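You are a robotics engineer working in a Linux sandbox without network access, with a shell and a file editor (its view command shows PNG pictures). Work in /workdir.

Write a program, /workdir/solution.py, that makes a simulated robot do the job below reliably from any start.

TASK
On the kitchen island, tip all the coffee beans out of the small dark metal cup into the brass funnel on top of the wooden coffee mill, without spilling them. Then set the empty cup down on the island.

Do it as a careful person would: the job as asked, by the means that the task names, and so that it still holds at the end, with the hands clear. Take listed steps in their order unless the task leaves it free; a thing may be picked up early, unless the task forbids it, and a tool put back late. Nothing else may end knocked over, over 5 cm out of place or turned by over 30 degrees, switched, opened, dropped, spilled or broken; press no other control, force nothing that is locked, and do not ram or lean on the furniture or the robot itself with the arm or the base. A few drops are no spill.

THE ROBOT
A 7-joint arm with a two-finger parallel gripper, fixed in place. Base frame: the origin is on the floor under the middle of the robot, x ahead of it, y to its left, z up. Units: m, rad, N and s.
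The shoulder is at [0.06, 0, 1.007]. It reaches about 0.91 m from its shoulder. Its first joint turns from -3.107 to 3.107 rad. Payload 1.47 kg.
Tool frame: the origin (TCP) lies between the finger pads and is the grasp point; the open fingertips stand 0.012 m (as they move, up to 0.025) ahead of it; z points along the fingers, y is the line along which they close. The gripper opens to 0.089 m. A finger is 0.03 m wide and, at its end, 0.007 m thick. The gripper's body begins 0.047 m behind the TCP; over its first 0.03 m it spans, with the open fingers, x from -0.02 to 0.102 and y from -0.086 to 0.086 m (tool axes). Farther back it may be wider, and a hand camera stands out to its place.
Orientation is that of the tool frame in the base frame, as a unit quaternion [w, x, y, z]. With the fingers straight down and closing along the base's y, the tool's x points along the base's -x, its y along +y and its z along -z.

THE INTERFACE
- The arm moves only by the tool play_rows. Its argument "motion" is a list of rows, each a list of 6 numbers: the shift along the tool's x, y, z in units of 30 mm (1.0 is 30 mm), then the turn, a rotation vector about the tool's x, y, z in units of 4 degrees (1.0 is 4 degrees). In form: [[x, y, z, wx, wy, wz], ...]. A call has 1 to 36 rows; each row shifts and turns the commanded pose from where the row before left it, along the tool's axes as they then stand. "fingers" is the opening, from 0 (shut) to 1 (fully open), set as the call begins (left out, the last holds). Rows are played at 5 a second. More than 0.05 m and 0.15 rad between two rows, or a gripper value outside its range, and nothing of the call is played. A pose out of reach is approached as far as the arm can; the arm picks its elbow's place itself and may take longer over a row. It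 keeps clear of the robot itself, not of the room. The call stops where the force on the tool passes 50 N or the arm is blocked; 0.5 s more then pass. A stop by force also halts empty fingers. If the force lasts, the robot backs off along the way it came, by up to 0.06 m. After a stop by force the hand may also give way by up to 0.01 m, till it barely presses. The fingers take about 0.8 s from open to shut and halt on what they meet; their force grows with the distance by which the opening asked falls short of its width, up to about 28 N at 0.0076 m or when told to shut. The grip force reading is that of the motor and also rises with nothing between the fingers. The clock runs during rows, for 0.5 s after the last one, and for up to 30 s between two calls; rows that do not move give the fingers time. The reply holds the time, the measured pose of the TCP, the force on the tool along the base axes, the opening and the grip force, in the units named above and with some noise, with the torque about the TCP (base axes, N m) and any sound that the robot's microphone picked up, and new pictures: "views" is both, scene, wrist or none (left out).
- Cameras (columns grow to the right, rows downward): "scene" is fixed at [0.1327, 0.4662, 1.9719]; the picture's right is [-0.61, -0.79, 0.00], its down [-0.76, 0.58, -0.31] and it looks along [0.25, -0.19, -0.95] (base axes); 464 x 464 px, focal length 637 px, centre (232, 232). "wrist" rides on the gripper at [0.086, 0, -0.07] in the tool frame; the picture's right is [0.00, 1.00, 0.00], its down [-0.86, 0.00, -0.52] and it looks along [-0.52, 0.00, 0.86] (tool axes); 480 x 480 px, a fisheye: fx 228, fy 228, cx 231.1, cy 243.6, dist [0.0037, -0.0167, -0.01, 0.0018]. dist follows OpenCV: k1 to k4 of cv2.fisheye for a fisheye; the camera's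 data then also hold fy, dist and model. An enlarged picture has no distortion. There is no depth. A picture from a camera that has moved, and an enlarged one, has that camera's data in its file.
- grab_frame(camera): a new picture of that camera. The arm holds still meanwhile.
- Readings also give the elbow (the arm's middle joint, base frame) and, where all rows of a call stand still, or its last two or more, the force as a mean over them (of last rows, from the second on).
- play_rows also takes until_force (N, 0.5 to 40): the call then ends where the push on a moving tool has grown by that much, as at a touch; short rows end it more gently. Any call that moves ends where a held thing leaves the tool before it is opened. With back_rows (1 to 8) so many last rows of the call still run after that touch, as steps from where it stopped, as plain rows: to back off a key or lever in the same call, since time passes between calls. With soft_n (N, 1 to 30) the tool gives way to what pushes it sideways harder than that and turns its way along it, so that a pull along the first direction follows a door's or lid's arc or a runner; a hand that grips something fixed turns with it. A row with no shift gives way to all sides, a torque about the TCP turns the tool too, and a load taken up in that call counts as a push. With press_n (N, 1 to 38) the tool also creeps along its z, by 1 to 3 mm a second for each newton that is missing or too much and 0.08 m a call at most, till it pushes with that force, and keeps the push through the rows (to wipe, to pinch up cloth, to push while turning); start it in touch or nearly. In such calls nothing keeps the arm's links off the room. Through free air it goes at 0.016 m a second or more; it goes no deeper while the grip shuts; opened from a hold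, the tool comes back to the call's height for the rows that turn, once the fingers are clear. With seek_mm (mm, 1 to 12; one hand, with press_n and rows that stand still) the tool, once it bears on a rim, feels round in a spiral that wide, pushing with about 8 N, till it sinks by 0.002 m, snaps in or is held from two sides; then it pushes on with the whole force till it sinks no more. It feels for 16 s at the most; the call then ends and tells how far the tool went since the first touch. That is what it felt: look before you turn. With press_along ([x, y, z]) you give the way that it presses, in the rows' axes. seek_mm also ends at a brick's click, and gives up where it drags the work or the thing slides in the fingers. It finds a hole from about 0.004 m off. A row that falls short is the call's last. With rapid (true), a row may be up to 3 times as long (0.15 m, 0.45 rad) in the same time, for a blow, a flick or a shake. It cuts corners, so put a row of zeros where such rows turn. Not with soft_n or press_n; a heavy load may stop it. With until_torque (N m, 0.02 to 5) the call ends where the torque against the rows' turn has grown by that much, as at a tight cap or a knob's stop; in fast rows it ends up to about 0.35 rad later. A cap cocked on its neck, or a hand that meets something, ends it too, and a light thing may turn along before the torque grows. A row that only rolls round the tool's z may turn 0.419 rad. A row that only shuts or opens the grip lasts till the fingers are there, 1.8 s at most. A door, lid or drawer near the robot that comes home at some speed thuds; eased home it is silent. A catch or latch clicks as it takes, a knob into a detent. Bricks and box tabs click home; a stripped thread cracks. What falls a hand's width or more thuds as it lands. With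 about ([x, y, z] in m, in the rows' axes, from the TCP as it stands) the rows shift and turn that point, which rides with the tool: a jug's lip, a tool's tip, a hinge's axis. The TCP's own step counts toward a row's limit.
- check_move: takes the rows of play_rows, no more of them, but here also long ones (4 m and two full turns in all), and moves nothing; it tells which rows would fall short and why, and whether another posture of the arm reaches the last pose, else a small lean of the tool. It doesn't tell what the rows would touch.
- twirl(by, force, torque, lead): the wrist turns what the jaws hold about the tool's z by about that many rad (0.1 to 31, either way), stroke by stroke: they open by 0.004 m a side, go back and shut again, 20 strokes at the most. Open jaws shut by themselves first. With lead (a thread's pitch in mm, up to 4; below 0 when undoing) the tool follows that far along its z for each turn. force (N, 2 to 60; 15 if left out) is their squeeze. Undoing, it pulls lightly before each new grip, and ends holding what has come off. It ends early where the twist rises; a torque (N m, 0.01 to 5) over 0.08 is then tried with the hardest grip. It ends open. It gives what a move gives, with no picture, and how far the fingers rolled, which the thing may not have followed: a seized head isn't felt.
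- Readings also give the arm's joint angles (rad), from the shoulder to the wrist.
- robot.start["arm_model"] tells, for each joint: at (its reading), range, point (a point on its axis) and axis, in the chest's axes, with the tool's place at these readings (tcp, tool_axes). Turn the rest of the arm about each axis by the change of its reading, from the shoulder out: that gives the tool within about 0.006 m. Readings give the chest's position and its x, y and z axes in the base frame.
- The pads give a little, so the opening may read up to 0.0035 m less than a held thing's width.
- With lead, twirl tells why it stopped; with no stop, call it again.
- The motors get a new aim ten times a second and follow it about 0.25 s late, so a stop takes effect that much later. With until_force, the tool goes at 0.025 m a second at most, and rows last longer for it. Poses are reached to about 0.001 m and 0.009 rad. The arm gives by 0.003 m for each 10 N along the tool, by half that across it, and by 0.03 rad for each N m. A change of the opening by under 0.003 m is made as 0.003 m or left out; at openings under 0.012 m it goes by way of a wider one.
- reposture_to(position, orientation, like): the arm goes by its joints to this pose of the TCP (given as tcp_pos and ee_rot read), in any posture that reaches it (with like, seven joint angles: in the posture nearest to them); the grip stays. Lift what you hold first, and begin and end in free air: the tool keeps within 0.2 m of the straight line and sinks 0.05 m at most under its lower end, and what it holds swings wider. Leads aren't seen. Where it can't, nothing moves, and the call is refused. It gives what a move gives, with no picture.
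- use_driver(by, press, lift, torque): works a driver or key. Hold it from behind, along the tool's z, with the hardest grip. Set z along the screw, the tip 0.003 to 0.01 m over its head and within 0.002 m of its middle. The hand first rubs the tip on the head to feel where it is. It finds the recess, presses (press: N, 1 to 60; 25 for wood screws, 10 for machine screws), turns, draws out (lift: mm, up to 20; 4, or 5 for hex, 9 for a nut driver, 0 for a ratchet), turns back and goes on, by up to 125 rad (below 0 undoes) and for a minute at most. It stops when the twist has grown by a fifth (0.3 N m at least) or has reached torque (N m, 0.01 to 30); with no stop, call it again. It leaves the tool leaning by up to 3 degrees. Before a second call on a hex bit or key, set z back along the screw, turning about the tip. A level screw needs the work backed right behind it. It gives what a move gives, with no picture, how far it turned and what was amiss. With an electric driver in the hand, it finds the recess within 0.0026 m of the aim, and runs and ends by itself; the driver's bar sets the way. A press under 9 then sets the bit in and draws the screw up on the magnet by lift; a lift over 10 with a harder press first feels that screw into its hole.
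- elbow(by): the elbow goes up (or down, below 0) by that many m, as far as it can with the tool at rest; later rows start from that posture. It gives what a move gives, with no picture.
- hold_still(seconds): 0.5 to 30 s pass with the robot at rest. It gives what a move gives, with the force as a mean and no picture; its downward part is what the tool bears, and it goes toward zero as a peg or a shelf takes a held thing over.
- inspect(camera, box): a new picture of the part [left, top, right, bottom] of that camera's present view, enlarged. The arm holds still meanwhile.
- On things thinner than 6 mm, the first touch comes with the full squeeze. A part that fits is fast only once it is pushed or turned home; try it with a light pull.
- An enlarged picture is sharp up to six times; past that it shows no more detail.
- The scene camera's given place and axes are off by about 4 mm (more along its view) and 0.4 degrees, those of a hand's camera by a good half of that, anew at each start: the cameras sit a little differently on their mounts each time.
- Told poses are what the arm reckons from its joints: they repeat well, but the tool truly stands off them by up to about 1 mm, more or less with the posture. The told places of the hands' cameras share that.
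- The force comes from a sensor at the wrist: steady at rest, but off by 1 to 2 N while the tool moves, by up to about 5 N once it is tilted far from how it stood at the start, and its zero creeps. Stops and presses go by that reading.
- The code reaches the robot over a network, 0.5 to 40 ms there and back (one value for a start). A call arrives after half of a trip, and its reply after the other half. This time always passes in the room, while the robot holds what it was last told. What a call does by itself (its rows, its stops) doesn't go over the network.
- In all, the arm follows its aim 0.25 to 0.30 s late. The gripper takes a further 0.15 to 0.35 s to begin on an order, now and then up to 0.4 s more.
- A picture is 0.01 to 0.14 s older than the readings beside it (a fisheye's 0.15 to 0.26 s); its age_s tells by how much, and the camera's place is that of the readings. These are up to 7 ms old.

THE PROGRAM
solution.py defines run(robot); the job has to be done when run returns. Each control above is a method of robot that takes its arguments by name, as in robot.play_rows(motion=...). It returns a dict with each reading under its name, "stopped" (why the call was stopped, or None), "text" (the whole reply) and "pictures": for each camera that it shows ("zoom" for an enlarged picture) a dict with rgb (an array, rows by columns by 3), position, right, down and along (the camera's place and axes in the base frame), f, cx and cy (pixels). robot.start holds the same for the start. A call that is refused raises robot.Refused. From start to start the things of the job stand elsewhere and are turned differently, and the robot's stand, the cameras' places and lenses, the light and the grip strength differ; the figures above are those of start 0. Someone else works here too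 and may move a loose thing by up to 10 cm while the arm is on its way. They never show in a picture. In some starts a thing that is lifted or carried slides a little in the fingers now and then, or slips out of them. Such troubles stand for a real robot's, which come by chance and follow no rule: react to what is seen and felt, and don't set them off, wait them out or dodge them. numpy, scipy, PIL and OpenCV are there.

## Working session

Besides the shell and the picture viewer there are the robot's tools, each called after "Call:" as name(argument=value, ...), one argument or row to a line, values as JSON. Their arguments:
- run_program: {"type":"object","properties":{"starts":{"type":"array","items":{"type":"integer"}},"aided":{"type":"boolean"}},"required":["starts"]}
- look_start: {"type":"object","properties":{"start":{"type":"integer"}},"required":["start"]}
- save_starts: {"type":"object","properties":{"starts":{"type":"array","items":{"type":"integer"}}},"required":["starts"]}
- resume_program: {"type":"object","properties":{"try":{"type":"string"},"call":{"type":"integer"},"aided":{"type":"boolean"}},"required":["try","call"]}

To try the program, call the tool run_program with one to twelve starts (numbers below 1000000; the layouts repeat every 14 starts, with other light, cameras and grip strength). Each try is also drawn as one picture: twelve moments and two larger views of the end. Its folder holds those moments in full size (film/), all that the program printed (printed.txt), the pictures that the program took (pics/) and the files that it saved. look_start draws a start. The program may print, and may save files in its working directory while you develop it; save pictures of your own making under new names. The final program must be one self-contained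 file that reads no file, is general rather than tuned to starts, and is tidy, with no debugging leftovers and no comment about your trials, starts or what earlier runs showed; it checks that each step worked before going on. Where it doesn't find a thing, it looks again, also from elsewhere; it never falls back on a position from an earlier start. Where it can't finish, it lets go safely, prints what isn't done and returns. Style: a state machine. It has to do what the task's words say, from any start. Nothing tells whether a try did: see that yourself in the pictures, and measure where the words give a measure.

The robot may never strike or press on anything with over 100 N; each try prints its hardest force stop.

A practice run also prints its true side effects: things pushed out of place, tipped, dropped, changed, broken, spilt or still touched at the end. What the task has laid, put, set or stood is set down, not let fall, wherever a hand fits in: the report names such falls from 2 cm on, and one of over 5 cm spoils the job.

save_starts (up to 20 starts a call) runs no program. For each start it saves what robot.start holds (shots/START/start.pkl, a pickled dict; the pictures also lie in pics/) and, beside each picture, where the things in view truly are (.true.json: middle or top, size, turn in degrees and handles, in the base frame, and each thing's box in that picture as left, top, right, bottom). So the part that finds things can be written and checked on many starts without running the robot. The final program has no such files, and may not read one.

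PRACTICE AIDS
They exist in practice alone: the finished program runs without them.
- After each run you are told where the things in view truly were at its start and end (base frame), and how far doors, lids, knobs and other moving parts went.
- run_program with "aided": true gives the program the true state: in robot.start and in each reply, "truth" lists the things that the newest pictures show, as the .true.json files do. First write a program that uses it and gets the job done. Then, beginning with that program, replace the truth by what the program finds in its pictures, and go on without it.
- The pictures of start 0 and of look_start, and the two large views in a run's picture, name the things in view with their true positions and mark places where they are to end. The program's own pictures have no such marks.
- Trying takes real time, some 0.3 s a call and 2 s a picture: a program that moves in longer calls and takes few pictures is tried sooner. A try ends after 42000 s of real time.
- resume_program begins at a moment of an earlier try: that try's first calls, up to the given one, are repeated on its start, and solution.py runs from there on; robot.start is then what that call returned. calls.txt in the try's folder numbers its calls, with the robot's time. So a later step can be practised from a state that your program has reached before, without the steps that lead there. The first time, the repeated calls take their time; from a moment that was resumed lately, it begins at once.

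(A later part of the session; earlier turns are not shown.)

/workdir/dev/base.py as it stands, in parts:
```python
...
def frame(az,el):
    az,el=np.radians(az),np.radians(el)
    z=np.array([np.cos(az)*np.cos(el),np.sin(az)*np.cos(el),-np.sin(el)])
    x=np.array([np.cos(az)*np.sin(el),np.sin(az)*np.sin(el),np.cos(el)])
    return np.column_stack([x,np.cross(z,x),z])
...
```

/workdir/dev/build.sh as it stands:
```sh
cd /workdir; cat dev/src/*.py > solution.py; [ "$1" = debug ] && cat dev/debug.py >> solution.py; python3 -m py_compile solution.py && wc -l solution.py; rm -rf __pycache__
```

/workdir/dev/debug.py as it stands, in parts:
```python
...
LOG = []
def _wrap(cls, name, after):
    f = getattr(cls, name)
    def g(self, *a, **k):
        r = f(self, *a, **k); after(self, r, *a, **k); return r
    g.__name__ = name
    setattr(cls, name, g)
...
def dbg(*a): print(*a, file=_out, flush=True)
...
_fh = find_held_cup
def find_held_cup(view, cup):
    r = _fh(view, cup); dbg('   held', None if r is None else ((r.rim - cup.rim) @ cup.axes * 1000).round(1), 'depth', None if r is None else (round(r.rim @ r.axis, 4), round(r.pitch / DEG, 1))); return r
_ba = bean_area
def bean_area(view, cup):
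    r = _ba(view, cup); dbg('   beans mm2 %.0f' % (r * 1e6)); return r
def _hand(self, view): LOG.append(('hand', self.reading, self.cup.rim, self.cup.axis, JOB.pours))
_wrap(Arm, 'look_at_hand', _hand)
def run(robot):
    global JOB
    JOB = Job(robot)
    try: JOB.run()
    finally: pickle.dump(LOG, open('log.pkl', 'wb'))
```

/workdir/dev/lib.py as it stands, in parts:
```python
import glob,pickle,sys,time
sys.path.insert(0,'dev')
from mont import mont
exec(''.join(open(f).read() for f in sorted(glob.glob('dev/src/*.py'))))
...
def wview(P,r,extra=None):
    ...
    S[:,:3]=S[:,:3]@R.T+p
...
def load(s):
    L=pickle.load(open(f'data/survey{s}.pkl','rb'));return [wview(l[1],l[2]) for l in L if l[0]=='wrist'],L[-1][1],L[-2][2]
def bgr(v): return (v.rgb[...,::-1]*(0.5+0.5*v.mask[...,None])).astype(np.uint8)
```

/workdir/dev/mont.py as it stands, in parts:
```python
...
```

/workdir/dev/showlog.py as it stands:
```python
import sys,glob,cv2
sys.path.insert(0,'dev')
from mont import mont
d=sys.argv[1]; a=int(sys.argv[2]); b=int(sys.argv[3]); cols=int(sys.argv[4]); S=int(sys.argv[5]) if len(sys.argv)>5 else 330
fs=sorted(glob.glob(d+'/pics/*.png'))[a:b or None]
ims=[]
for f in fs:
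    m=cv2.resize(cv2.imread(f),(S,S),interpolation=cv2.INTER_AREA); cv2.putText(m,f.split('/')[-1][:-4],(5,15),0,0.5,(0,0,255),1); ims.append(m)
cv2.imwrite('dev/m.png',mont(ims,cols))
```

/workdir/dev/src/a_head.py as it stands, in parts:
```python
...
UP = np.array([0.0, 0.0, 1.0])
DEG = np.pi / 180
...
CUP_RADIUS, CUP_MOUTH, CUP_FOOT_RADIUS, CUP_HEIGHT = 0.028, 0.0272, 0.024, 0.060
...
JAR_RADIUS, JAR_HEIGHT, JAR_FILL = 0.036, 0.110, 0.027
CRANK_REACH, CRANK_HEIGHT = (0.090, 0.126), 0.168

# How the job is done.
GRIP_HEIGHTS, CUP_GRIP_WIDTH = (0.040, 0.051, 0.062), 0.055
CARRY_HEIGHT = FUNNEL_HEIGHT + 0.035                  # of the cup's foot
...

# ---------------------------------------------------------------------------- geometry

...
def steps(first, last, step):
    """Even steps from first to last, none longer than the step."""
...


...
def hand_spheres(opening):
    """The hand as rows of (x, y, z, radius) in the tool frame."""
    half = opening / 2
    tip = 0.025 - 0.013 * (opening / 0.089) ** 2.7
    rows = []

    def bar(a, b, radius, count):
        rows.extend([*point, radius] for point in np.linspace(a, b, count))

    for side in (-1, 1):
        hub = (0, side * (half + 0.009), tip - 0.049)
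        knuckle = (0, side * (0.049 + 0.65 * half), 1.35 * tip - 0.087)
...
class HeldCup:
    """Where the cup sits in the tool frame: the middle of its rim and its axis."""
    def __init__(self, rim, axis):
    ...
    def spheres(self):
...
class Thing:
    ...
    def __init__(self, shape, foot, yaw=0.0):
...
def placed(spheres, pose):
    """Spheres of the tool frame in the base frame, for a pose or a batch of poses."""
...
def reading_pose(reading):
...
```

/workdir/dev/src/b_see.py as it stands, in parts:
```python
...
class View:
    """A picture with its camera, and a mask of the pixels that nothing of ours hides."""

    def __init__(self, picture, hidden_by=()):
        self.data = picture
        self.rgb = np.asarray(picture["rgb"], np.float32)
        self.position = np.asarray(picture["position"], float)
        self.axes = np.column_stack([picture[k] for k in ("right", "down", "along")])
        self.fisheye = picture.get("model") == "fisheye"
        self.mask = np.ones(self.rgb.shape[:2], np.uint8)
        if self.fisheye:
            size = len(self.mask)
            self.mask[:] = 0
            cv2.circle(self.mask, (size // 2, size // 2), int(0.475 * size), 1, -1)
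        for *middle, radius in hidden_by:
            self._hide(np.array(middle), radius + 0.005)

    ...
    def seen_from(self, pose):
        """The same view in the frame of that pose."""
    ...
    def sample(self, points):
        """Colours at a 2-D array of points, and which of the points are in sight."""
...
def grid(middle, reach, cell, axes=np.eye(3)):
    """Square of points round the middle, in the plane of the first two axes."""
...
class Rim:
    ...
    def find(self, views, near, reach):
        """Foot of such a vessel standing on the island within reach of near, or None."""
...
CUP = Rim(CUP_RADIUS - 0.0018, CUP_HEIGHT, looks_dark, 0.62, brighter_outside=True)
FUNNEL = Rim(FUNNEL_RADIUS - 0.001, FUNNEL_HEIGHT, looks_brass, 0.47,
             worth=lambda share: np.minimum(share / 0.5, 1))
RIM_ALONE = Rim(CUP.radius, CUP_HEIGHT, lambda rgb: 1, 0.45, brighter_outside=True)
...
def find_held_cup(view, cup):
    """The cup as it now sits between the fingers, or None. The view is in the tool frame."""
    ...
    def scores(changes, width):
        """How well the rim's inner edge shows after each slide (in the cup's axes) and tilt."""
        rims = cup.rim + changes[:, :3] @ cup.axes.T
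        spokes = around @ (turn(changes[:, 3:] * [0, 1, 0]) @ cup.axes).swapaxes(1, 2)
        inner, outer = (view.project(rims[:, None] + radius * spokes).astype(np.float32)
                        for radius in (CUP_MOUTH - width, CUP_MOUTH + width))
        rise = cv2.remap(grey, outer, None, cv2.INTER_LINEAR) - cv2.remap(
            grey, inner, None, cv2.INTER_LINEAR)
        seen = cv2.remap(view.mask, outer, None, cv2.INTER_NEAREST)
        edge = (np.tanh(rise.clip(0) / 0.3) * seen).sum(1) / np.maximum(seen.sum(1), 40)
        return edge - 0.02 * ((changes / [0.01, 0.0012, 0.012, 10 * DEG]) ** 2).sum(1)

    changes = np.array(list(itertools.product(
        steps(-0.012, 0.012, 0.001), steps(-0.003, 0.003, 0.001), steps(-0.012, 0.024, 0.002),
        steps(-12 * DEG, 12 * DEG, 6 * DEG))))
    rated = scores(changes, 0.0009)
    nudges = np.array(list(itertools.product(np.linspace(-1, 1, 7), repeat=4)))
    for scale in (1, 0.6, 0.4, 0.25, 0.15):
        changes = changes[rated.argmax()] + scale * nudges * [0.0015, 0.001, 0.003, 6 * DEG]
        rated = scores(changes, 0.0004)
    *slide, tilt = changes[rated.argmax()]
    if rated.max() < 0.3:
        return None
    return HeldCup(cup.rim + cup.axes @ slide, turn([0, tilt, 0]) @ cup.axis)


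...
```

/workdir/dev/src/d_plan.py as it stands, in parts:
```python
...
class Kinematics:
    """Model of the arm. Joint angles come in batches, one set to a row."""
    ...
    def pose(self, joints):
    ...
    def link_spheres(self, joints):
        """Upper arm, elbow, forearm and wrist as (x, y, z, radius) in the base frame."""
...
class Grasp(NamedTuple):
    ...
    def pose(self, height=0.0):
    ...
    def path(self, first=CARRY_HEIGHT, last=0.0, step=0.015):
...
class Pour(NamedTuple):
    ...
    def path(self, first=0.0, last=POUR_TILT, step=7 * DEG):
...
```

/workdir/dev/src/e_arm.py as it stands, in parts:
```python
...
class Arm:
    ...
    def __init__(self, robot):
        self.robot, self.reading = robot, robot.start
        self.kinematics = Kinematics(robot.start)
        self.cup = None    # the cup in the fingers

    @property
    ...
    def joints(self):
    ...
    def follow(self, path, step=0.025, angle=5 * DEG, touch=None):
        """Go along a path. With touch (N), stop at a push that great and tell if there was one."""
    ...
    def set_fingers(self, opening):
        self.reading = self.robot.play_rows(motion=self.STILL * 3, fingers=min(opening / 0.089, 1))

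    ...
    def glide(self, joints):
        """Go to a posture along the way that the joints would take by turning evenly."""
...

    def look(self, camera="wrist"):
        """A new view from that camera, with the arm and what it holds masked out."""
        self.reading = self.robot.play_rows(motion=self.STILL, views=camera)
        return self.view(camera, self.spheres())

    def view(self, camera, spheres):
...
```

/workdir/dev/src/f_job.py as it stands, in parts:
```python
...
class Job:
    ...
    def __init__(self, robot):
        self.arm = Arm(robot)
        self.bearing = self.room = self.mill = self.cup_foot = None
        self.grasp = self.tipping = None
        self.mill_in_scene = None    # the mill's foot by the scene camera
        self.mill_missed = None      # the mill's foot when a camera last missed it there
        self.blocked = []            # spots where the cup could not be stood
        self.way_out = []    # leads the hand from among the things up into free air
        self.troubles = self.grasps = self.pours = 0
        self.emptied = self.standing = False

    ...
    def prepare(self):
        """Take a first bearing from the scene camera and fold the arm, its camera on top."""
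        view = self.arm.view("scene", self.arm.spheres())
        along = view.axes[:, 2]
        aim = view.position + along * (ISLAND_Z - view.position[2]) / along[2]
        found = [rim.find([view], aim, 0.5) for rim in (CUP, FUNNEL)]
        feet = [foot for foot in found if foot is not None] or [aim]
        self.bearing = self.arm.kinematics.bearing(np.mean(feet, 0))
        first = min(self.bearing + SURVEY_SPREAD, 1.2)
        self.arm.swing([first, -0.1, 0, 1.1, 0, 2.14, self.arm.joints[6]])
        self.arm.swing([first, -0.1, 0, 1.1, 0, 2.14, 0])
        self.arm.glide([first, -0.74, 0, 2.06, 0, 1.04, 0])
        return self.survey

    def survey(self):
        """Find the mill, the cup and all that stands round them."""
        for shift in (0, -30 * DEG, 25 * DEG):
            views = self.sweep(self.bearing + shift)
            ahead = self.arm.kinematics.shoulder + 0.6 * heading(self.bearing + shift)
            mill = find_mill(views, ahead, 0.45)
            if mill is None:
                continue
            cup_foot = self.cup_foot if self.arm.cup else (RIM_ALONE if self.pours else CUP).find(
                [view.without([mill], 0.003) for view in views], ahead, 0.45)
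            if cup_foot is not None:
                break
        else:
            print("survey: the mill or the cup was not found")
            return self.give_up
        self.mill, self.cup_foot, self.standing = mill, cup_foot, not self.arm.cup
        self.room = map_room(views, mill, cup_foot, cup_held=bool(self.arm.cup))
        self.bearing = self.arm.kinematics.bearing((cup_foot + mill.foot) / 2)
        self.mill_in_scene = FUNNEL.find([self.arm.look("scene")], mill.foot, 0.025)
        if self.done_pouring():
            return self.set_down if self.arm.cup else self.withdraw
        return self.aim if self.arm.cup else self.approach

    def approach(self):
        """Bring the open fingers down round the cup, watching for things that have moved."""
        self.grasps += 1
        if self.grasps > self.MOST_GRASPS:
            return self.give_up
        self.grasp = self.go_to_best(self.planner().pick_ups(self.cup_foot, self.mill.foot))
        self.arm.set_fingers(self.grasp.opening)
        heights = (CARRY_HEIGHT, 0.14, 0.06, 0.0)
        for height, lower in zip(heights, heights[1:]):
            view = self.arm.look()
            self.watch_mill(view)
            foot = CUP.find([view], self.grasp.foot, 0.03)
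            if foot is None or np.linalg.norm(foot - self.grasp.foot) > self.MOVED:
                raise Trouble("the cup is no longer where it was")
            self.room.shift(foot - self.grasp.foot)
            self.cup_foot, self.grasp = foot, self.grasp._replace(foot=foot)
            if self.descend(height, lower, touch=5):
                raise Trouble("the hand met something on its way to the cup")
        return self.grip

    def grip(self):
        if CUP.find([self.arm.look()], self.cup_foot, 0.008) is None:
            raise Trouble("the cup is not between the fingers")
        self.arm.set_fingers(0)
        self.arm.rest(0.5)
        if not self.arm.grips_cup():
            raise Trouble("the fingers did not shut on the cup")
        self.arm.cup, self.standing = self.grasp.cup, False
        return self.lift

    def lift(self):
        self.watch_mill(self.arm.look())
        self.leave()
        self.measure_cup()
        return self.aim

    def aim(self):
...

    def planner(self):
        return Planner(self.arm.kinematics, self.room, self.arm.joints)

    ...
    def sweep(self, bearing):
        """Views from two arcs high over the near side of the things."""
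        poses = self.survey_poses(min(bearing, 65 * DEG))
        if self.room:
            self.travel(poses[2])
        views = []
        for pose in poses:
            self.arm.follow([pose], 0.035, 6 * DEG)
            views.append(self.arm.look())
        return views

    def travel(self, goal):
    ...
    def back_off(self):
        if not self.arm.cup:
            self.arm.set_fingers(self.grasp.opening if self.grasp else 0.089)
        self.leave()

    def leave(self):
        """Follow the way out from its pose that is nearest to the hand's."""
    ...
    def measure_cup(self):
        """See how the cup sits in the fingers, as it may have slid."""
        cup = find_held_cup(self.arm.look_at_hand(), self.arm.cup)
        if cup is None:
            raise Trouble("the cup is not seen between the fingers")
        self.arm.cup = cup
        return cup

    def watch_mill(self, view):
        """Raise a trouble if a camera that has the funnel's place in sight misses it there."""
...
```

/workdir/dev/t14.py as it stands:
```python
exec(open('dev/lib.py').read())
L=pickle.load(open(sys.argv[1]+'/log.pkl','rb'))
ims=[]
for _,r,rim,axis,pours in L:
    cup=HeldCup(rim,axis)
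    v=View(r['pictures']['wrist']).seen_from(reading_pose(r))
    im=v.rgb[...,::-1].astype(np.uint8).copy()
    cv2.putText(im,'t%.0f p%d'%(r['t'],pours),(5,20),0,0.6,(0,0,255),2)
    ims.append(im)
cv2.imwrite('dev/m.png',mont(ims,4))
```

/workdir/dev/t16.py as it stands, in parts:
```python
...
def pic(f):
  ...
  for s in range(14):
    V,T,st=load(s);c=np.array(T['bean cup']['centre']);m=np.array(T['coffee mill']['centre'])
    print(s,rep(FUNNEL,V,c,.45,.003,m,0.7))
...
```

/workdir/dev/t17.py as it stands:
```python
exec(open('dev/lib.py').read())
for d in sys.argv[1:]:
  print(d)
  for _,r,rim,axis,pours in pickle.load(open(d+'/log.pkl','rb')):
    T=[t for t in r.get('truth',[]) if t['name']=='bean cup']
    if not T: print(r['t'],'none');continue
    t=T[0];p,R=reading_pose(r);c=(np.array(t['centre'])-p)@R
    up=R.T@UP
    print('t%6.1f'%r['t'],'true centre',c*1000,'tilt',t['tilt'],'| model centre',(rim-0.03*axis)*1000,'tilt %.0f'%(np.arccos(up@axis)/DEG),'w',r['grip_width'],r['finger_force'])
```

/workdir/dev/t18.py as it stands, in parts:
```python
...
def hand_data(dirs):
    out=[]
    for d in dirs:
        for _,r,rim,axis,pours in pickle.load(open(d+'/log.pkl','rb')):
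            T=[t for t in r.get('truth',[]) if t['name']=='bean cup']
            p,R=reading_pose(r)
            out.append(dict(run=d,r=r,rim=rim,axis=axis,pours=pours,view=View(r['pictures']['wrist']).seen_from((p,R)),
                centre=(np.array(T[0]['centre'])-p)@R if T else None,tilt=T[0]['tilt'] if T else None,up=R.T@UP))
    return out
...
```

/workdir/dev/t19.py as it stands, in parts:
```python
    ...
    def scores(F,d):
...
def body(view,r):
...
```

View /workdir/dev/m.png

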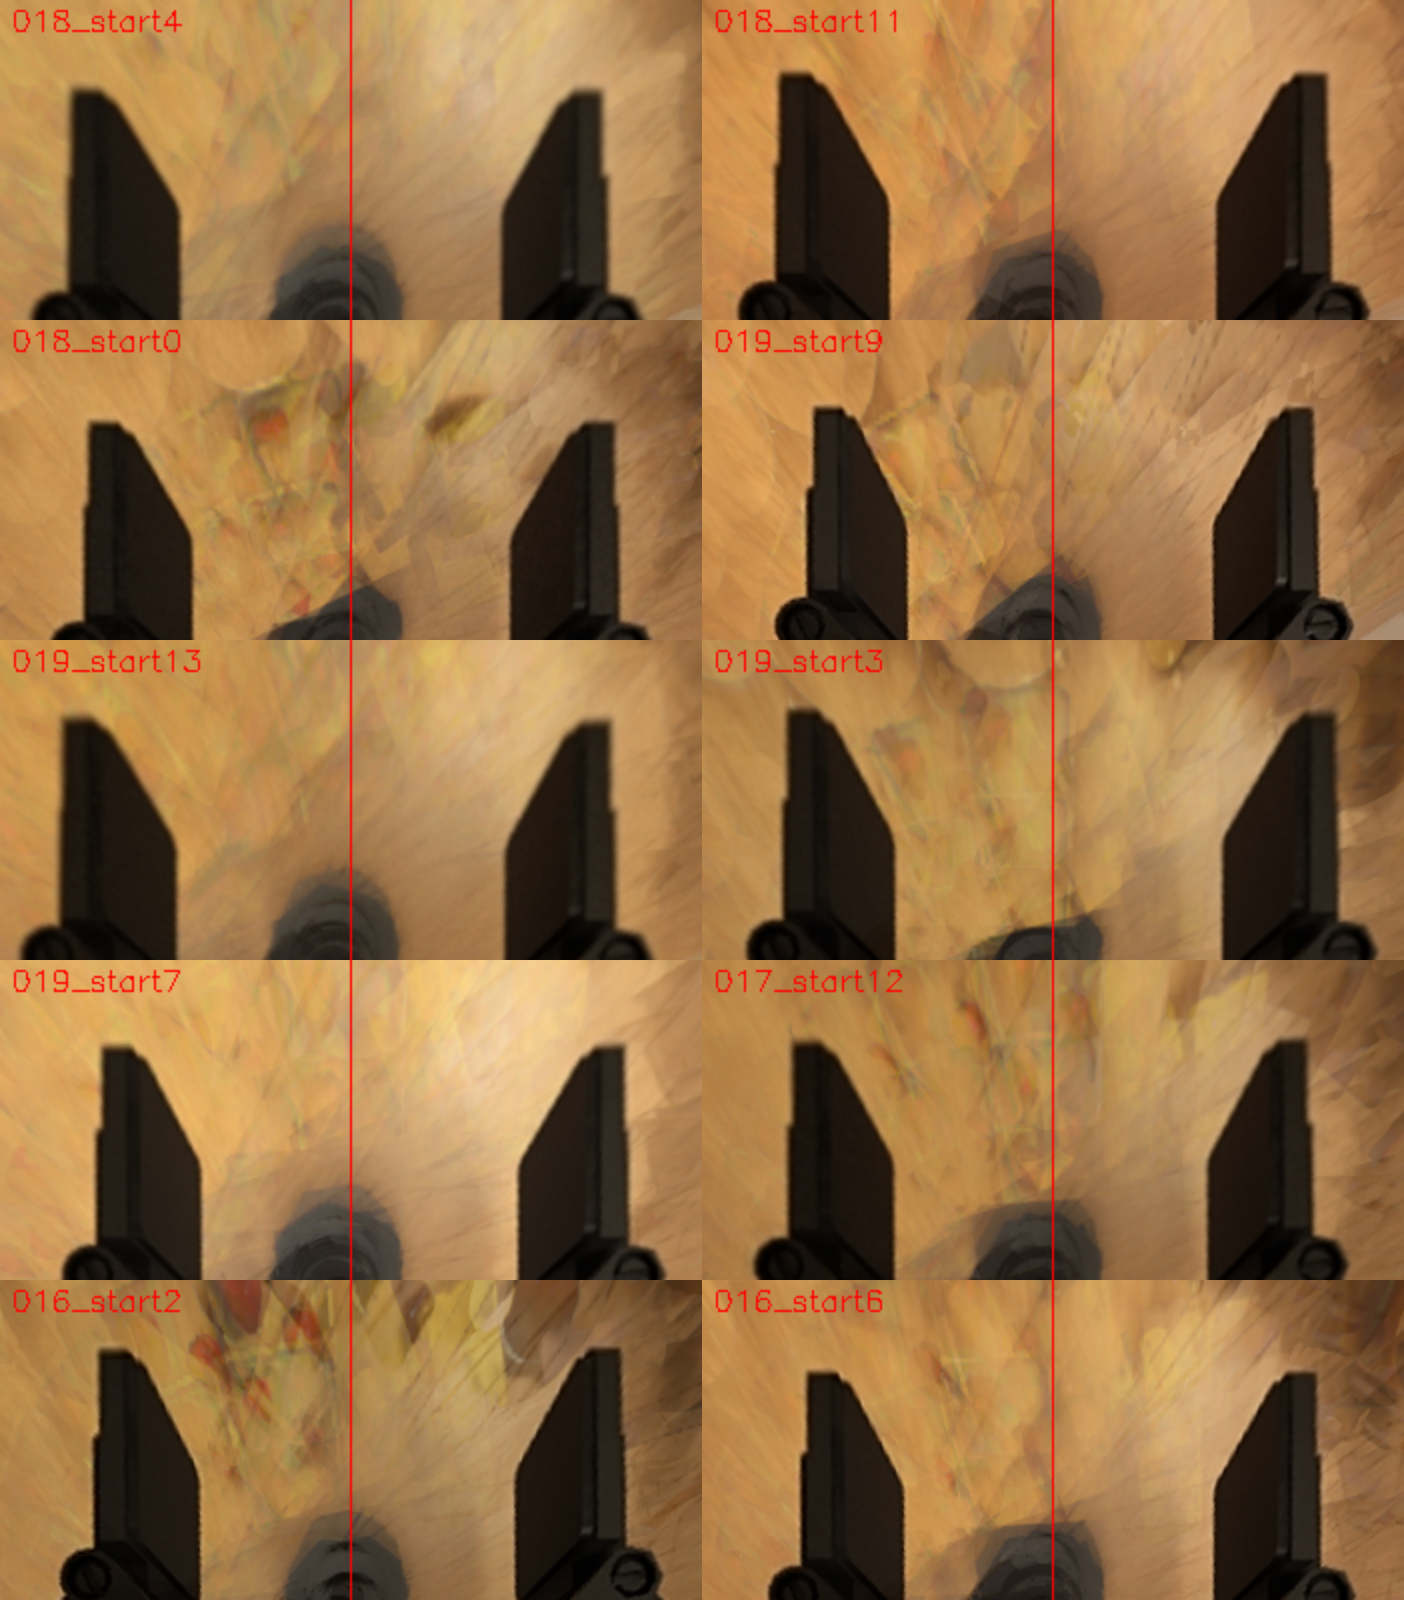

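```bash
cd /workdir && cat > dev/t25.py <<'EOF'
exec(open('dev/t16.py').read().split("def two")[0])
exec(open('dev/t18.py').read().split("if __name__")[0])
exec("def body"+open('dev/t19.py').read().split("def body")[1].split("if __name__")[0])
CORNER=np.array([0.015,0.0515,0.012])
def camera_error(views,corner=CORNER):
    cell,size=0.00025,20
    kernel=np.ones((2*size,2*size),np.float32); kernel[size:,size:]=0; kernel[:size,:size]=-2
    true=corner*[[1,-1,1],[1,1,1]]; seen=[]
    for c in true:
        P=grid(c,0.02,cell,np.column_stack([[0,np.sign(c[1]),0],UP]))
        g=np.median([v.sample(P)[0].max(2) for v in views],0)
        g=np.clip(g,40,110)
        r=cv2.filter2D(g,-1,kernel)[size:-size,size:-size]
        seen.append(P[size:-size,size:-size][np.unravel_index(r.argmax(),r.shape)])
    scale=(true[1,1]-true[0,1])/(seen[1][1]-seen[0][1]); C=views[0].position
    return true.mean(0)-scale*(np.mean(seen,0)-C)-C,seen
if __name__=='__main__':
  for run in ['018_start4','018_start11','018_start0','019_start9','019_start13','019_start3','019_start7']:
    H=hand_data(['runs/'+run]); v0=H[0]['view']; V=[]
    for f in sorted(glob.glob(f'runs/{run}/pics/*_wrist.png'))[1:11]:
        d=pic(f); d['position']=v0.position; d['right'],d['down'],d['along']=v0.axes.T; V.append(View(d))
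    e,seen=camera_error(V); E=[]
    for h in H:
        if h['pours']==0:
            v=body(h['view'],h['r']); v.position=v.position+e; c=find_held_cup(v,HeldCup(h['rim'],h['axis']))
            E.append((c.rim-0.03*c.axis-h['centre'])*1000)
    print(run,'err',e*1000,'seen',np.array(seen)[:,1:].ravel()*1000,'resid',np.mean(E,0),np.std(E,0))
EOF
python3 dev/t25.py
```

```text
018_start4 err [-1.684  1.681  4.888] seen [-54.5    9.25  51.     8.75] resid [-3.636 -0.338  3.605] [0.662 0.532 0.418]
018_start11 err [-4.236 -1.24   3.849] seen [-53.5   13.25  56.    13.  ] resid [-3.828 -0.156  4.336] [1.012 0.423 0.546]
018_start0 err [-1.188 -1.118  5.922] seen [-51.25   7.25  53.5    7.5 ] resid [-2.754 -0.039  4.079] [0.977 0.401 0.609]
019_start9 err [ 2.14  -3.561 -0.677] seen [-46.5   10.25  53.5   10.25] resid [-4.096 -0.021  2.565] [0.835 0.087 0.3  ]
019_start13 err [-3.602  1.851  5.258] seen [-56.25  11.25  52.25  10.5 ] resid [-3.115 -0.014  5.416] [0.39  0.499 0.316]
019_start3 err [-4.229 -2.891  3.847] seen [-51.75  13.5   57.75  12.75] resid [ 2.41  -0.023 -3.814] [10.254  0.437 15.654]
019_start7 err [-0.684 -3.478  2.775] seen [-48.5  10.   55.5  10. ] resid [-2.61  -0.473  4.918] [0.718 0.628 0.336]
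```

```bash
cd /workdir && sed -i 's/^CORNER=.*/CORNER=np.array([0.015,0.0535,0.010])/' dev/t25.py && python3 dev/t25.py; head -32 runs/019_start3/debug.txt | cut -c1-170; python3 dev/t17.py runs/019_start3 | head -5;  python3 dev/t14.py runs/019_start3; python3 - <<'EOF'
import cv2
m=cv2.imread('/workdir/dev/m.png'); cv2.imwrite('/workdir/dev/m.png',m[:480])
EOF
```

```text
018_start4 err [ 1.01   1.792 -0.133] seen [-54.5    9.25  51.     8.75] resid [-1.302 -0.243 -1.549] [0.644 0.529 0.399]
018_start11 err [-1.629 -1.246 -1.212] seen [-53.5   13.25  56.    13.  ] resid [-1.204 -0.18  -0.645] [1.092 0.437 0.515]
018_start0 err [ 1.528 -1.135  0.957] seen [-51.25   7.25  53.5    7.5 ] resid [-0.101 -0.036 -0.901] [1.025 0.407 0.63 ]
019_start9 err [ 4.993 -3.641 -5.912] seen [-46.5   10.25  53.5   10.25] resid [-1.285 -0.11  -2.694] [0.817 0.1   0.254]
019_start13 err [-0.982  1.959  0.252] seen [-56.25  11.25  52.25  10.5 ] resid [-0.964  0.097  0.241] [0.266 0.508 0.252]
019_start3 err [-1.627 -2.958 -1.213] seen [-51.75  13.5   57.75  12.75] resid [ 4.922 -0.093 -8.833] [10.388  0.433 15.546]
019_start7 err [ 2.051 -3.566 -2.324] seen [-48.5  10.   55.5  10. ] resid [-0.104 -0.55  -0.262] [0.627 0.634 0.38 ]
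== prepare t 0.0 q [ 0.923 -0.651 -0.44   1.738 -0.286  1.988 -2.698]
   find cup 1 scene [0.2209, 0.4929] score 0.96
   find funnel 1 scene [0.3349, 0.4369] score 0.90
== survey t 11.7 q [ 1.026 -0.747  0.089  2.059  0.134  1.049 -0.096]
   find funnel 10 fish [0.3408, 0.4407] score 0.82
   find cup 10 fish [0.2208, 0.4989] score 0.92
   find jar 10 fish [0.183, 0.5857] score 0.32
   find funnel 1 scene [0.3348, 0.4377] score 0.89
== approach t 60.5 q [ 1.243 -0.579  0.204  2.039  0.223  0.897 -0.162]
   plan Grasp rank 0 cost 7.56 foot [0.221 0.499 0.9  ] e 56 rim 0.020 az -15 (0.068, array([0., 0., 0.])) gap 0.012 strain 0.05
   find funnel 1 fish [0.3419, 0.4377] score 0.76
   find cup 1 fish [0.2208, 0.497] score 0.97
   find funnel 1 scene [0.3348, 0.4377] score 0.88
   find cup 1 fish [0.2208, 0.4955] score 0.99
   find funnel 1 scene [0.3348, 0.4377] score 0.92
   find cup 1 fish [0.2203, 0.4955] score 0.99
== grip t 86.6 q [ 0.731 -0.077  0.517  2.433 -0.473  0.229  0.695]
   find cup 1 fish [0.2193, 0.495] score 0.73
== lift t 90.2 q [ 0.731 -0.077  0.517  2.431 -0.473  0.229  0.696]
   find funnel 1 scene [0.3348, 0.4377] score 0.92
   held [ -1.6   1.4 -19.2] depth (np.float64(0.0005), np.float64(66.0))
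== aim t 96.6 q [ 0.915 -0.286  0.349  1.97  -0.082  0.864  0.318]
== set_down t 96.6 q [ 0.915 -0.286  0.349  1.97  -0.082  0.864  0.318]
   plan Grasp rank 0 cost 1.81 foot [0.15  0.456 0.9  ] e 66 rim 0.001 az -5 (0.086, array([0., 0., 0.])) gap 0.032 strain 0.01
   find funnel 1 fish [0.3419, 0.4402] score 0.76
   held [ 2.   1.6 -6.1] depth (np.float64(-0.0056), np.float64(57.5))
   follow dq 0.08 pred [ 1.016 -0.286  0.402  2.629  0.147  0.216  0.012] got [ 1.028 -0.333  0.384  2.601  0.159  0.293 -0.002] stopped in row 5: the force on the tool c
   find rim 1 fish [0.1503, 0.4564] score 0.99
== survey t 123.7 q [ 1.    -0.461  0.307  2.025  0.138  0.995 -0.014]
   find funnel 10 fish [0.3397, 0.442] score 0.81
   find cup 10 fish [0.151, 0.4589] score 0.95
   find jar 10 fish [0.1837, 0.5875] score 0.32
runs/019_start3
t  96.6 true centre [-20.434   0.457  28.912] tilt 0 | model centre [-5.592  0.     8.29 ] tilt 0 w 0.0552 27.1
t 101.3 true centre [-20.064   0.052  29.369] tilt 10 | model centre [-10.47   1.4   27.61] tilt 0 w 0.0552 26.5
t 212.3 true centre [-7.421 -0.445  6.534] tilt 0 | model centre [-6.561  0.     7.547] tilt 0 w 0.0557 27.0
t 223.2 true centre [-7.798  0.27   6.386] tilt 40 | model centre [-5.845  2.767  6.245] tilt 40 w 0.0557 26.8
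```

View /workdir/dev/m.png

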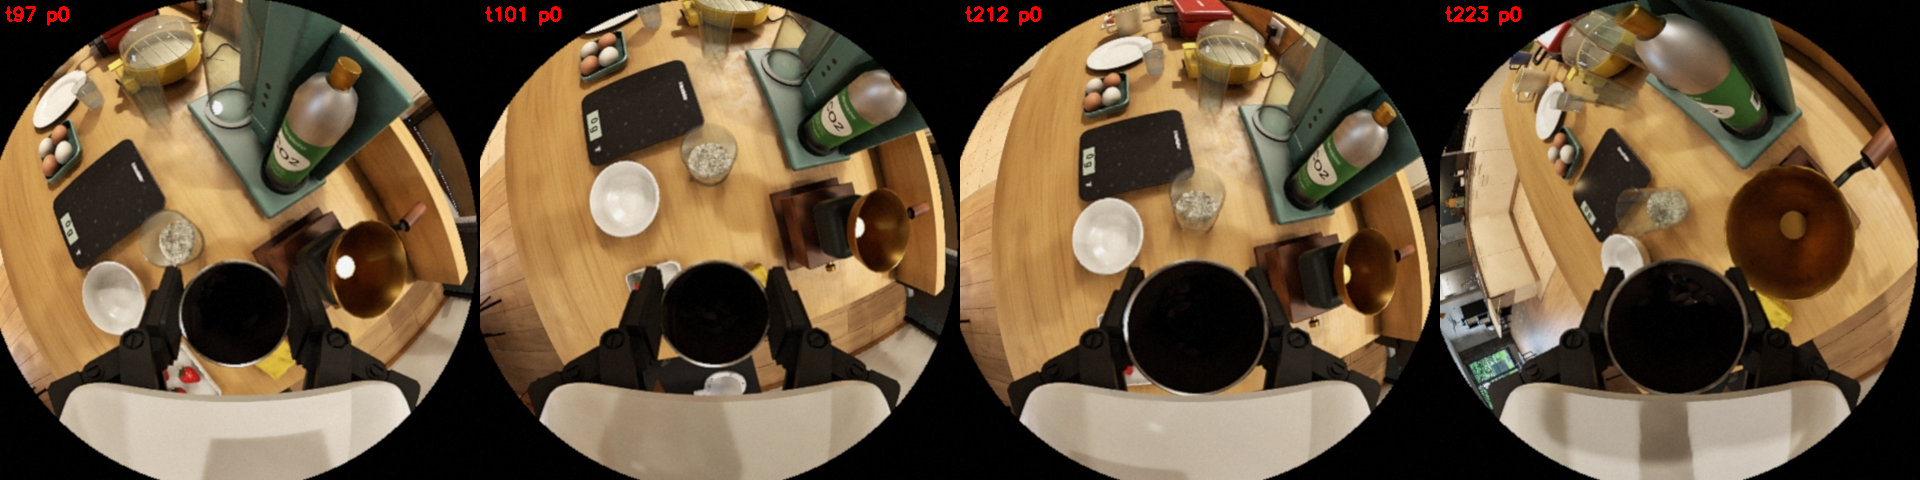

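```bash
cd /workdir && python3 - <<'EOF'
exec(open('dev/lib.py').read())
K=Kinematics(pickle.load(open('shots/3/start.pkl','rb')))
print(K.pose([0.731,-0.077,0.517,2.433,-0.473,0.229,0.695])[0])
K=Kinematics(pickle.load(open('shots/7/start.pkl','rb')))
print(K.pose([1.33,0.106,-0.024,2.534,-0.04,-0.461,0.028])[0],K.pose([1.309,-0.236,0.01,2.344,0.002,0.073,-0.005])[0])
EOF
ls runs/019_start3/pics | grep png | sed -n 13,26p | tr '\n' ' '; sed -n 36,48p runs/019_start7/calls.txt; python3 dev/showlog.py runs/019_start3 17 23 6 320
```

```text
[0.22  0.494 0.94 ]
[0.2   0.544 0.951] [0.2   0.545 1.116]
029_scene.png 034_wrist.png 037_wrist.png 039_scene.png 041_wrist.png 042_scene.png 044_wrist.png 048_wrist.png 049_scene.png 051_wrist.png 055_wrist.png 056_wrist.png 066_wrist.png 072_wrist.png 36 85.1 s play_rows
37 87.4 s play_rows
38 88.4 s hold_still
39 89.2 s play_rows
40 89.9 s play_rows
41 93.0 s play_rows
42 95.1 s play_rows
43 96.8 s play_rows
44 96.9 s check_move
45 100.3 s play_rows
46 101.8 s play_rows
47 102.5 s play_rows
48 103.7 s play_rows
```

View /workdir/dev/m.png

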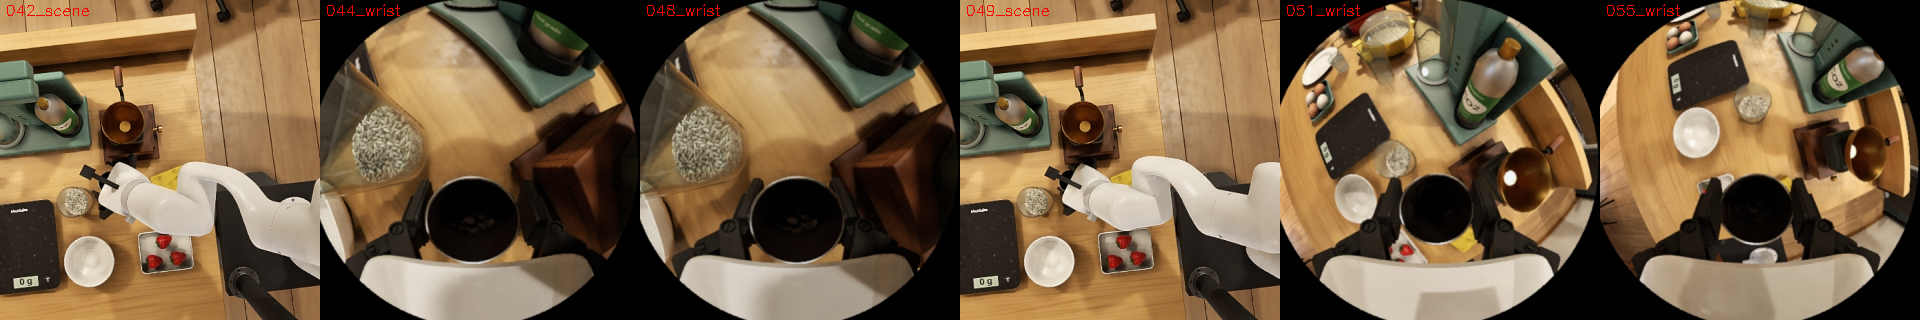

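```bash
cd /workdir && python3 - <<'EOF'
def sub(f,a,b,n=1):
    s=open(f).read(); assert s.count(a)>=1,(f,a); open(f,'w').write(s.replace(a,b,n))
def between(f,a,b,new):
    s=open(f).read(); i=s.index(a); j=s.index(b,i) if b else len(s); open(f,'w').write(s[:i]+new+s[j:])
A,B,D,E,F=['dev/src/%s.py'%n for n in 'a_head b_see d_plan e_arm f_job'.split()]
sub(A,'''CRANK_REACH, CRANK_HEIGHT = (0.090, 0.126), 0.168
''','''CRANK_REACH, CRANK_HEIGHT = (0.090, 0.126), 0.168
FULL_OPENING = 0.089
FINGERTIP = np.array([0.015, 0.0535, 0.010])          # its outer corner when open, tool frame
''')
sub(A,"(opening / 0.089)","(opening / FULL_OPENING)")
sub(B,'''    def __init__(self, picture, hidden_by=()):''','''    def __init__(self, picture, hidden_by=(), camera_error=0.0):''')
sub(B,'''np.asarray(picture["position"], float)''','''np.asarray(picture["position"], float) + camera_error''')
sub(B,'''def find_held_cup(view, cup):
    """The cup as it now sits between the fingers, or None. The view is in the tool frame."""
''','''def find_camera_error(views):
    """How far the hand's camera is off its told place, by where the open fingertips appear.

    The views are in the tool frame. Their median keeps the fingers and blurs all else.
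    """
    size = 20
    corner = np.kron([[-2, 1], [1, 0]], np.ones((size, size), np.float32))
    tips, seen = FINGERTIP * [[1, -1, 1], [1, 1, 1]], []
    for tip in tips:
        points = grid(tip, 0.02, 0.00025, np.column_stack([[0, np.sign(tip[1]), 0], UP]))
        grey = np.median([view.sample(points)[0].max(2) for view in views], 0).clip(40, 110)
        fit = cv2.filter2D(grey, -1, corner)[size:-size, size:-size]
        seen.append(points[size:-size, size:-size][np.unravel_index(fit.argmax(), fit.shape)])
    told, scale = views[0].position, 2 * FINGERTIP[1] / (seen[1][1] - seen[0][1])
    error = tips.mean(0) - scale * (np.mean(seen, 0) - told) - told
    plausible = np.linalg.norm(error) < 0.016 and abs(seen[1][2] - seen[0][2]) < 0.003
    return error if plausible else np.zeros(3)


def find_held_cup(view, cup):
    """A cup that was gripped thus as it sits now, or None. The view is in the tool frame."""
''')
sub(B,"[0.01, 0.0012, 0.012, 10 * DEG]","[0.015, 0.002, 0.03, 8 * DEG]")
sub(B,'''        steps(-0.012, 0.012, 0.001), steps(-0.003, 0.003, 0.001), steps(-0.012, 0.024, 0.002),
        steps(-12 * DEG, 12 * DEG, 6 * DEG))))''','''        steps(-0.016, 0.016, 0.001), steps(-0.002, 0.002, 0.001), steps(-0.034, 0.04, 0.002),
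        steps(-12 * DEG, 24 * DEG, 6 * DEG))))''')
sub(B,'''    rated = scores(changes, 0.0009)''','''    rated = np.concatenate([scores(part, 0.0009) for part in np.array_split(changes, 10)])''')
sub(B,"HeldCup(cup.rim + cup.axes @ slide, turn","HeldCup((cup.rim + cup.axes @ slide) * [1, 0, 1], turn")
between(B,'def bean_area','# ------' if 0 else None,'''def bean_area(view, cup):
    """Area of what is bean-dark on the bottom of a held cup. The view is in the tool frame."""
    cell = 0.0005
    bottom = cup.rim - (CUP_HEIGHT - 0.005) * cup.axis
    points = grid(bottom, 0.035, cell, cup.axes)
    grey = cv2.GaussianBlur(view.sample(points)[0].mean(2), (0, 0), 2)
    share = (cup.rim - view.position) @ cup.axis / ((bottom - view.position) @ cup.axis)
    in_mouth = view.position + share * (points - view.position)
    grey = grey[(np.linalg.norm(points - bottom, axis=-1) < CUP_MOUTH)
                & (np.linalg.norm(in_mouth - cup.rim, axis=-1) < CUP_MOUTH - 0.001)]
    return (grey < max(0.14 * np.median(grey), 6)).sum() * cell ** 2 if len(grey) else np.inf


''')
sub(E,'''        self.cup = None    # the cup in the fingers
''','''        self.camera_error = np.zeros(3)    # of the hand's camera, in the tool frame
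        self.cup = None                    # the cup in the fingers
''')
sub(E,"fingers=min(opening / 0.089, 1))","fingers=opening / FULL_OPENING)")
between(E,'    def look(self',None,'''    def snap(self, camera="wrist"):
        self.reading = self.robot.play_rows(motion=self.STILL, views=camera)
        return self.reading

    def calibrate(self, readings):
        """Correct the place of the hand's camera by pictures taken with the fingers open."""
        self.camera_error = find_camera_error(
            [View(r["pictures"]["wrist"]).seen_from(reading_pose(r)) for r in readings])

    def wrist_view(self, reading, spheres):
        pose = reading_pose(reading)
        return View(reading["pictures"]["wrist"], placed(spheres, pose), pose[1] @ self.camera_error)

    def look(self):
        """A new view from the hand's camera, with the hand and what it holds masked out."""
        return self.wrist_view(self.snap(), self.spheres())

    def look_at_hand(self):
        """A new view from the hand's camera, in the tool frame. Only the palm can hide the cup."""
        hand = hand_spheres(self.opening)
        palm = hand[(hand[:, 2] < -0.055) & (np.abs(hand[:, 1]) < 0.041)]
        return self.wrist_view(self.snap(), palm).seen_from(self.pose)

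    def look_at_scene(self):
        """A new view from the scene camera, with the arm masked out."""
        picture = self.snap("scene")["pictures"]["scene"]
        links = self.kinematics.link_spheres(self.joints[None])[0]
        return View(picture, np.vstack([placed(self.spheres(), self.pose), links]))
''')
sub(F,'view = self.arm.view("scene", self.arm.spheres())','view = self.arm.look_at_scene()')
sub(F,'self.arm.look("scene")','self.arm.look_at_scene()',9)
sub(F,"        self.arm.glide([first, -0.74, 0, 2.06, 0, 1.04, 0])\n","        self.arm.glide([first, -0.74, 0, 2.06, 0, 1.04, 0])\n        self.arm.set_fingers(FULL_OPENING)\n")
sub(F,"else 0.089)","else FULL_OPENING)")
sub(F,'''        views = []
        for pose in poses:
            self.arm.follow([pose], 0.035, 6 * DEG)
            views.append(self.arm.look())
        return views
''','''        readings = []
        for pose in poses:
            self.arm.follow([pose], 0.035, 6 * DEG)
            readings.append(self.arm.snap())
        if not self.room:
            self.arm.calibrate(readings)
        return [self.arm.wrist_view(reading, self.arm.spheres()) for reading in readings]
''')
sub(F,"        self.grasp = self.tipping = None\n","        self.grasp = self.gripped = self.tipping = None\n")
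sub(F,"        self.arm.cup, self.standing = self.grasp.cup, False\n","        self.arm.cup = self.gripped = self.grasp.cup\n        self.standing = False\n")
sub(F,"find_held_cup(self.arm.look_at_hand(), self.arm.cup)","find_held_cup(self.arm.look_at_hand(), self.gripped)")
sub(F,'''        self.watch_mill(self.arm.look())
        self.leave()
        self.measure_cup()
''','''        self.watch_mill(self.arm.look())
        self.arm.follow(self.grasp.path(0, 0.04, 0.005) + self.grasp.path(0.055, CARRY_HEIGHT))
        self.way_out = []
        self.measure_cup()
''')
sub(F,"< 2e-5","< 1e-5")
sub(F,'''(RIM_ALONE if self.pours else CUP).find(''','''self.cup_rim().find(''')
sub(F,"foot = CUP.find([view], self.grasp.foot, 0.03)","foot = self.cup_rim().find([view], self.grasp.foot, 0.03)")
sub(F,"if CUP.find([self.arm.look()], self.cup_foot, 0.008)","if self.cup_rim().find([self.arm.look()], self.cup_foot, 0.008)")
sub(F,'''    def planner(self):''','''    def cup_rim(self):
        """How to know the cup: it is dark inside only while its beans are in it."""
        return RIM_ALONE if self.pours else CUP

    def planner(self):''')
sub('dev/debug.py',"def _hand(self, view): LOG.append(('hand', self.reading, self.cup.rim, self.cup.axis, JOB.pours))","""def _hand(self, view): LOG.append(('hand', self.reading, self.cup.rim, self.cup.axis, JOB.pours))
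_wrap(Arm, 'calibrate', lambda self, *a: dbg('   camera error', self.camera_error * 1000))""")
sub('dev/debug.py',"(round(r.rim @ r.axis, 4), round(r.pitch / DEG, 1))","'%.4f pitch %.1f' % (r.rim @ r.axis, r.pitch / DEG)")
EOF
cat > dev/t25.py <<'EOF'
exec(open('dev/t16.py').read().split("def two")[0])
exec(open('dev/t18.py').read().split("if __name__")[0])
exec("def body"+open('dev/t19.py').read().split("def body")[1].split("if __name__")[0])
ALL=[]
for run in ['018_start4','018_start11','018_start0','019_start9','019_start13','019_start3','019_start7']:
    H=hand_data(['runs/'+run]); v0=H[0]['view']; V=[]
    for f in sorted(glob.glob(f'runs/{run}/pics/*_wrist.png'))[1:11]:
        d=pic(f); d['position']=v0.position; d['right'],d['down'],d['along']=v0.axes.T; V.append(View(d))
    e=find_camera_error(V); E=[]; last=None; BA=[]
    for h in H:
        c0=HeldCup(h['rim'],h['axis'])
        if last is None or (abs(c0.pitch/DEG-round(c0.pitch/DEG))<1e-6 and h['r']['t']-last>50 and h['pours']==0 and min(abs(c0.rim@c0.axis-x) for x in (.02,.009,-.002))<1e-6): g=c0
        t=time.time(); v=body(h['view'],h['r']); v.position=v.position+e; c=find_held_cup(v,g); t=time.time()-t
        r=(c.rim-0.03*c.axis-h['centre'])@c.axes*1000
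        E.append([r[0],r[2],np.arccos(h['up']@c.axis)/DEG-h['tilt'],(c.pitch-g.pitch)/DEG])
        if last and h['r']['t']-last<1.6: BA.append(round(bean_area(v,c)*1e6))
        last=h['r']['t']
    E=np.array(E); print(run,'cam',(e*1000).round(1),'mean',E.mean(0)[:3].round(1),'max',np.abs(E).max(0)[:3].round(1),'dpitch',E[:,3].round().astype(int),'beans',BA,'%.1f'%t)
for s in range(14):
    L=pickle.load(open(f'data/survey{s}.pkl','rb')); R=[l for l in L if l[0]=='wrist']; T=L[-1][1]
    e=find_camera_error([View(l[1]).seen_from(reading_pose(l[2])) for l in R]); out=[]
    for k in (0,1):
        V=[View(l[1],placed(hand_spheres(0.089),reading_pose(l[2])),k*reading_pose(l[2])[1]@e) for l in R]
        c=np.array(T['bean cup']['centre']);m=np.array(T['coffee mill']['centre'])
        out+=[((CUP.find(V,c,.03)-c)[:2]*1000).round(),((FUNNEL.find(V,m,.03)-m)[:2]*1000).round()]
    print(s,(e*1000).round(1),*out)
EOF
python3 dev/t25.py
```

```text
018_start4 cam [ 1.   1.8 -0.1] mean [ 1.8  0.3 -0.9] max [2.9 0.5 3.1] dpitch [ 0 -1 -1  1  1 -1] beans [0] 0.4
018_start11 cam [-1.6 -1.2 -1.2] mean [1.6 0.2 0.7] max [2.9 1.4 2.1] dpitch [-2 -2 -1 -1  0 -1 -2 -3] beans [0] 0.4
018_start0 cam [ 1.5 -1.1  1. ] mean [ 1.6  1.9 -1.4] max [4.5 3.2 4.9] dpitch [-1 -2  0  0  0  6  6 -1 -3  6  7  5  7  9  7  7  9  7  8  7] beans [0, 0] 0.3
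019_start9 cam [ 5.  -3.6 -5.9] mean [ 2.2  1.7 -0.4] max [5.1 6.6 4.8] dpitch [-1 -1  0 -1 -1 -4 -1 -1 -1 -2 -1 -1 -1 -2 -1 -3 -3 -7 -6 -2 -2  2 -7 -3 -2 -5] beans [968, 1226, 1212, 264, 0, 0] 0.3
019_start13 cam [-1.   2.   0.3] mean [ 0.4 -0.4 -0.3] max [2.2 1.  2.6] dpitch [-1  0 -1  0 -1 -1  0  0  0  0 -1 -3 -3 -4 -3 -1 -1 -3 -3 -2 -2 -3 -2 -1 -1 -4] beans [1197, 1116, 0, 0, 0, 0] 0.3
019_start3 cam [-1.6 -3.  -1.2] mean [ 2.7  1.1 -0.8] max [4.7 2.9 7.4] dpitch [-1 -1  0 -1  1  0  0  1  2  2  2 -3 -3 -2 -1 -3 -2 -2 -3 -3 -2 -3 -3 -3 -3 -2 -3 -3] beans [1563, 335, 155, 0, 0, 0] 0.3
019_start7 cam [ 2.1 -3.6 -2.3] mean [ 1.1  0.6 -0.5] max [3.4 1.8 4.2] dpitch [ 0  0  0  1  0  0  2  3  2  2  3  4  4  0 -1  5  5  6  5 13 12 14] beans [1177, 1063, 0, 0, 0] 0.3
0 [ 1.4 -1.3  1.3] [0. 3.] [2. 0.] [0. 5.] [2. 2.]
1 [-1.1  1.1 -0.9] [3. 0.] [2. 0.] [ 2. -2.] [ 2. -2.]
2 [ 1.5 -3.2 -5.8] [3. 3.] [2. 2.] [0. 5.] [0. 2.]
3 [-1.8 -2.8 -1.3] [5. 5.] [5. 2.] [0. 3.] [2. 2.]
4 [ 1.   1.8 -0.1] [0. 5.] [2. 4.] [1. 5.] [2. 2.]
5 [-0.3 -2.  -3.9] [5. 3.] [4. 2.] [1. 3.] [2. 2.]
6 [ 3.3 -3.  -3.2] [5. 0.] [2. 0.] [0. 3.] [2. 2.]
7 [ 1.9 -3.7 -2.1] [3. 0.] [2. 2.] [-3.  5.] [0. 4.]
8 [ 1.2 -3.2 -2.7] [3. 1.] [4. 0.] [0. 5.] [2. 2.]
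9 [ 5.  -3.4 -6. ] [0. 0.] [-2. -2.] [-3.  3.] [-2.  2.]
10 [ 5.  -2.1 -6.6] [3. 0.] [ 0. -2.] [0. 3.] [2. 2.]
11 [-1.5 -1.1 -1.2] [2. 6.] [4. 4.] [0. 6.] [2. 2.]
12 [ 2.8 -0.5 -4.7] [0. 1.] [0. 0.] [0. 3.] [0. 2.]
13 [-1.3  1.7  0.4] [0. 3.] [2. 0.] [1. 0.] [2. 2.]
```

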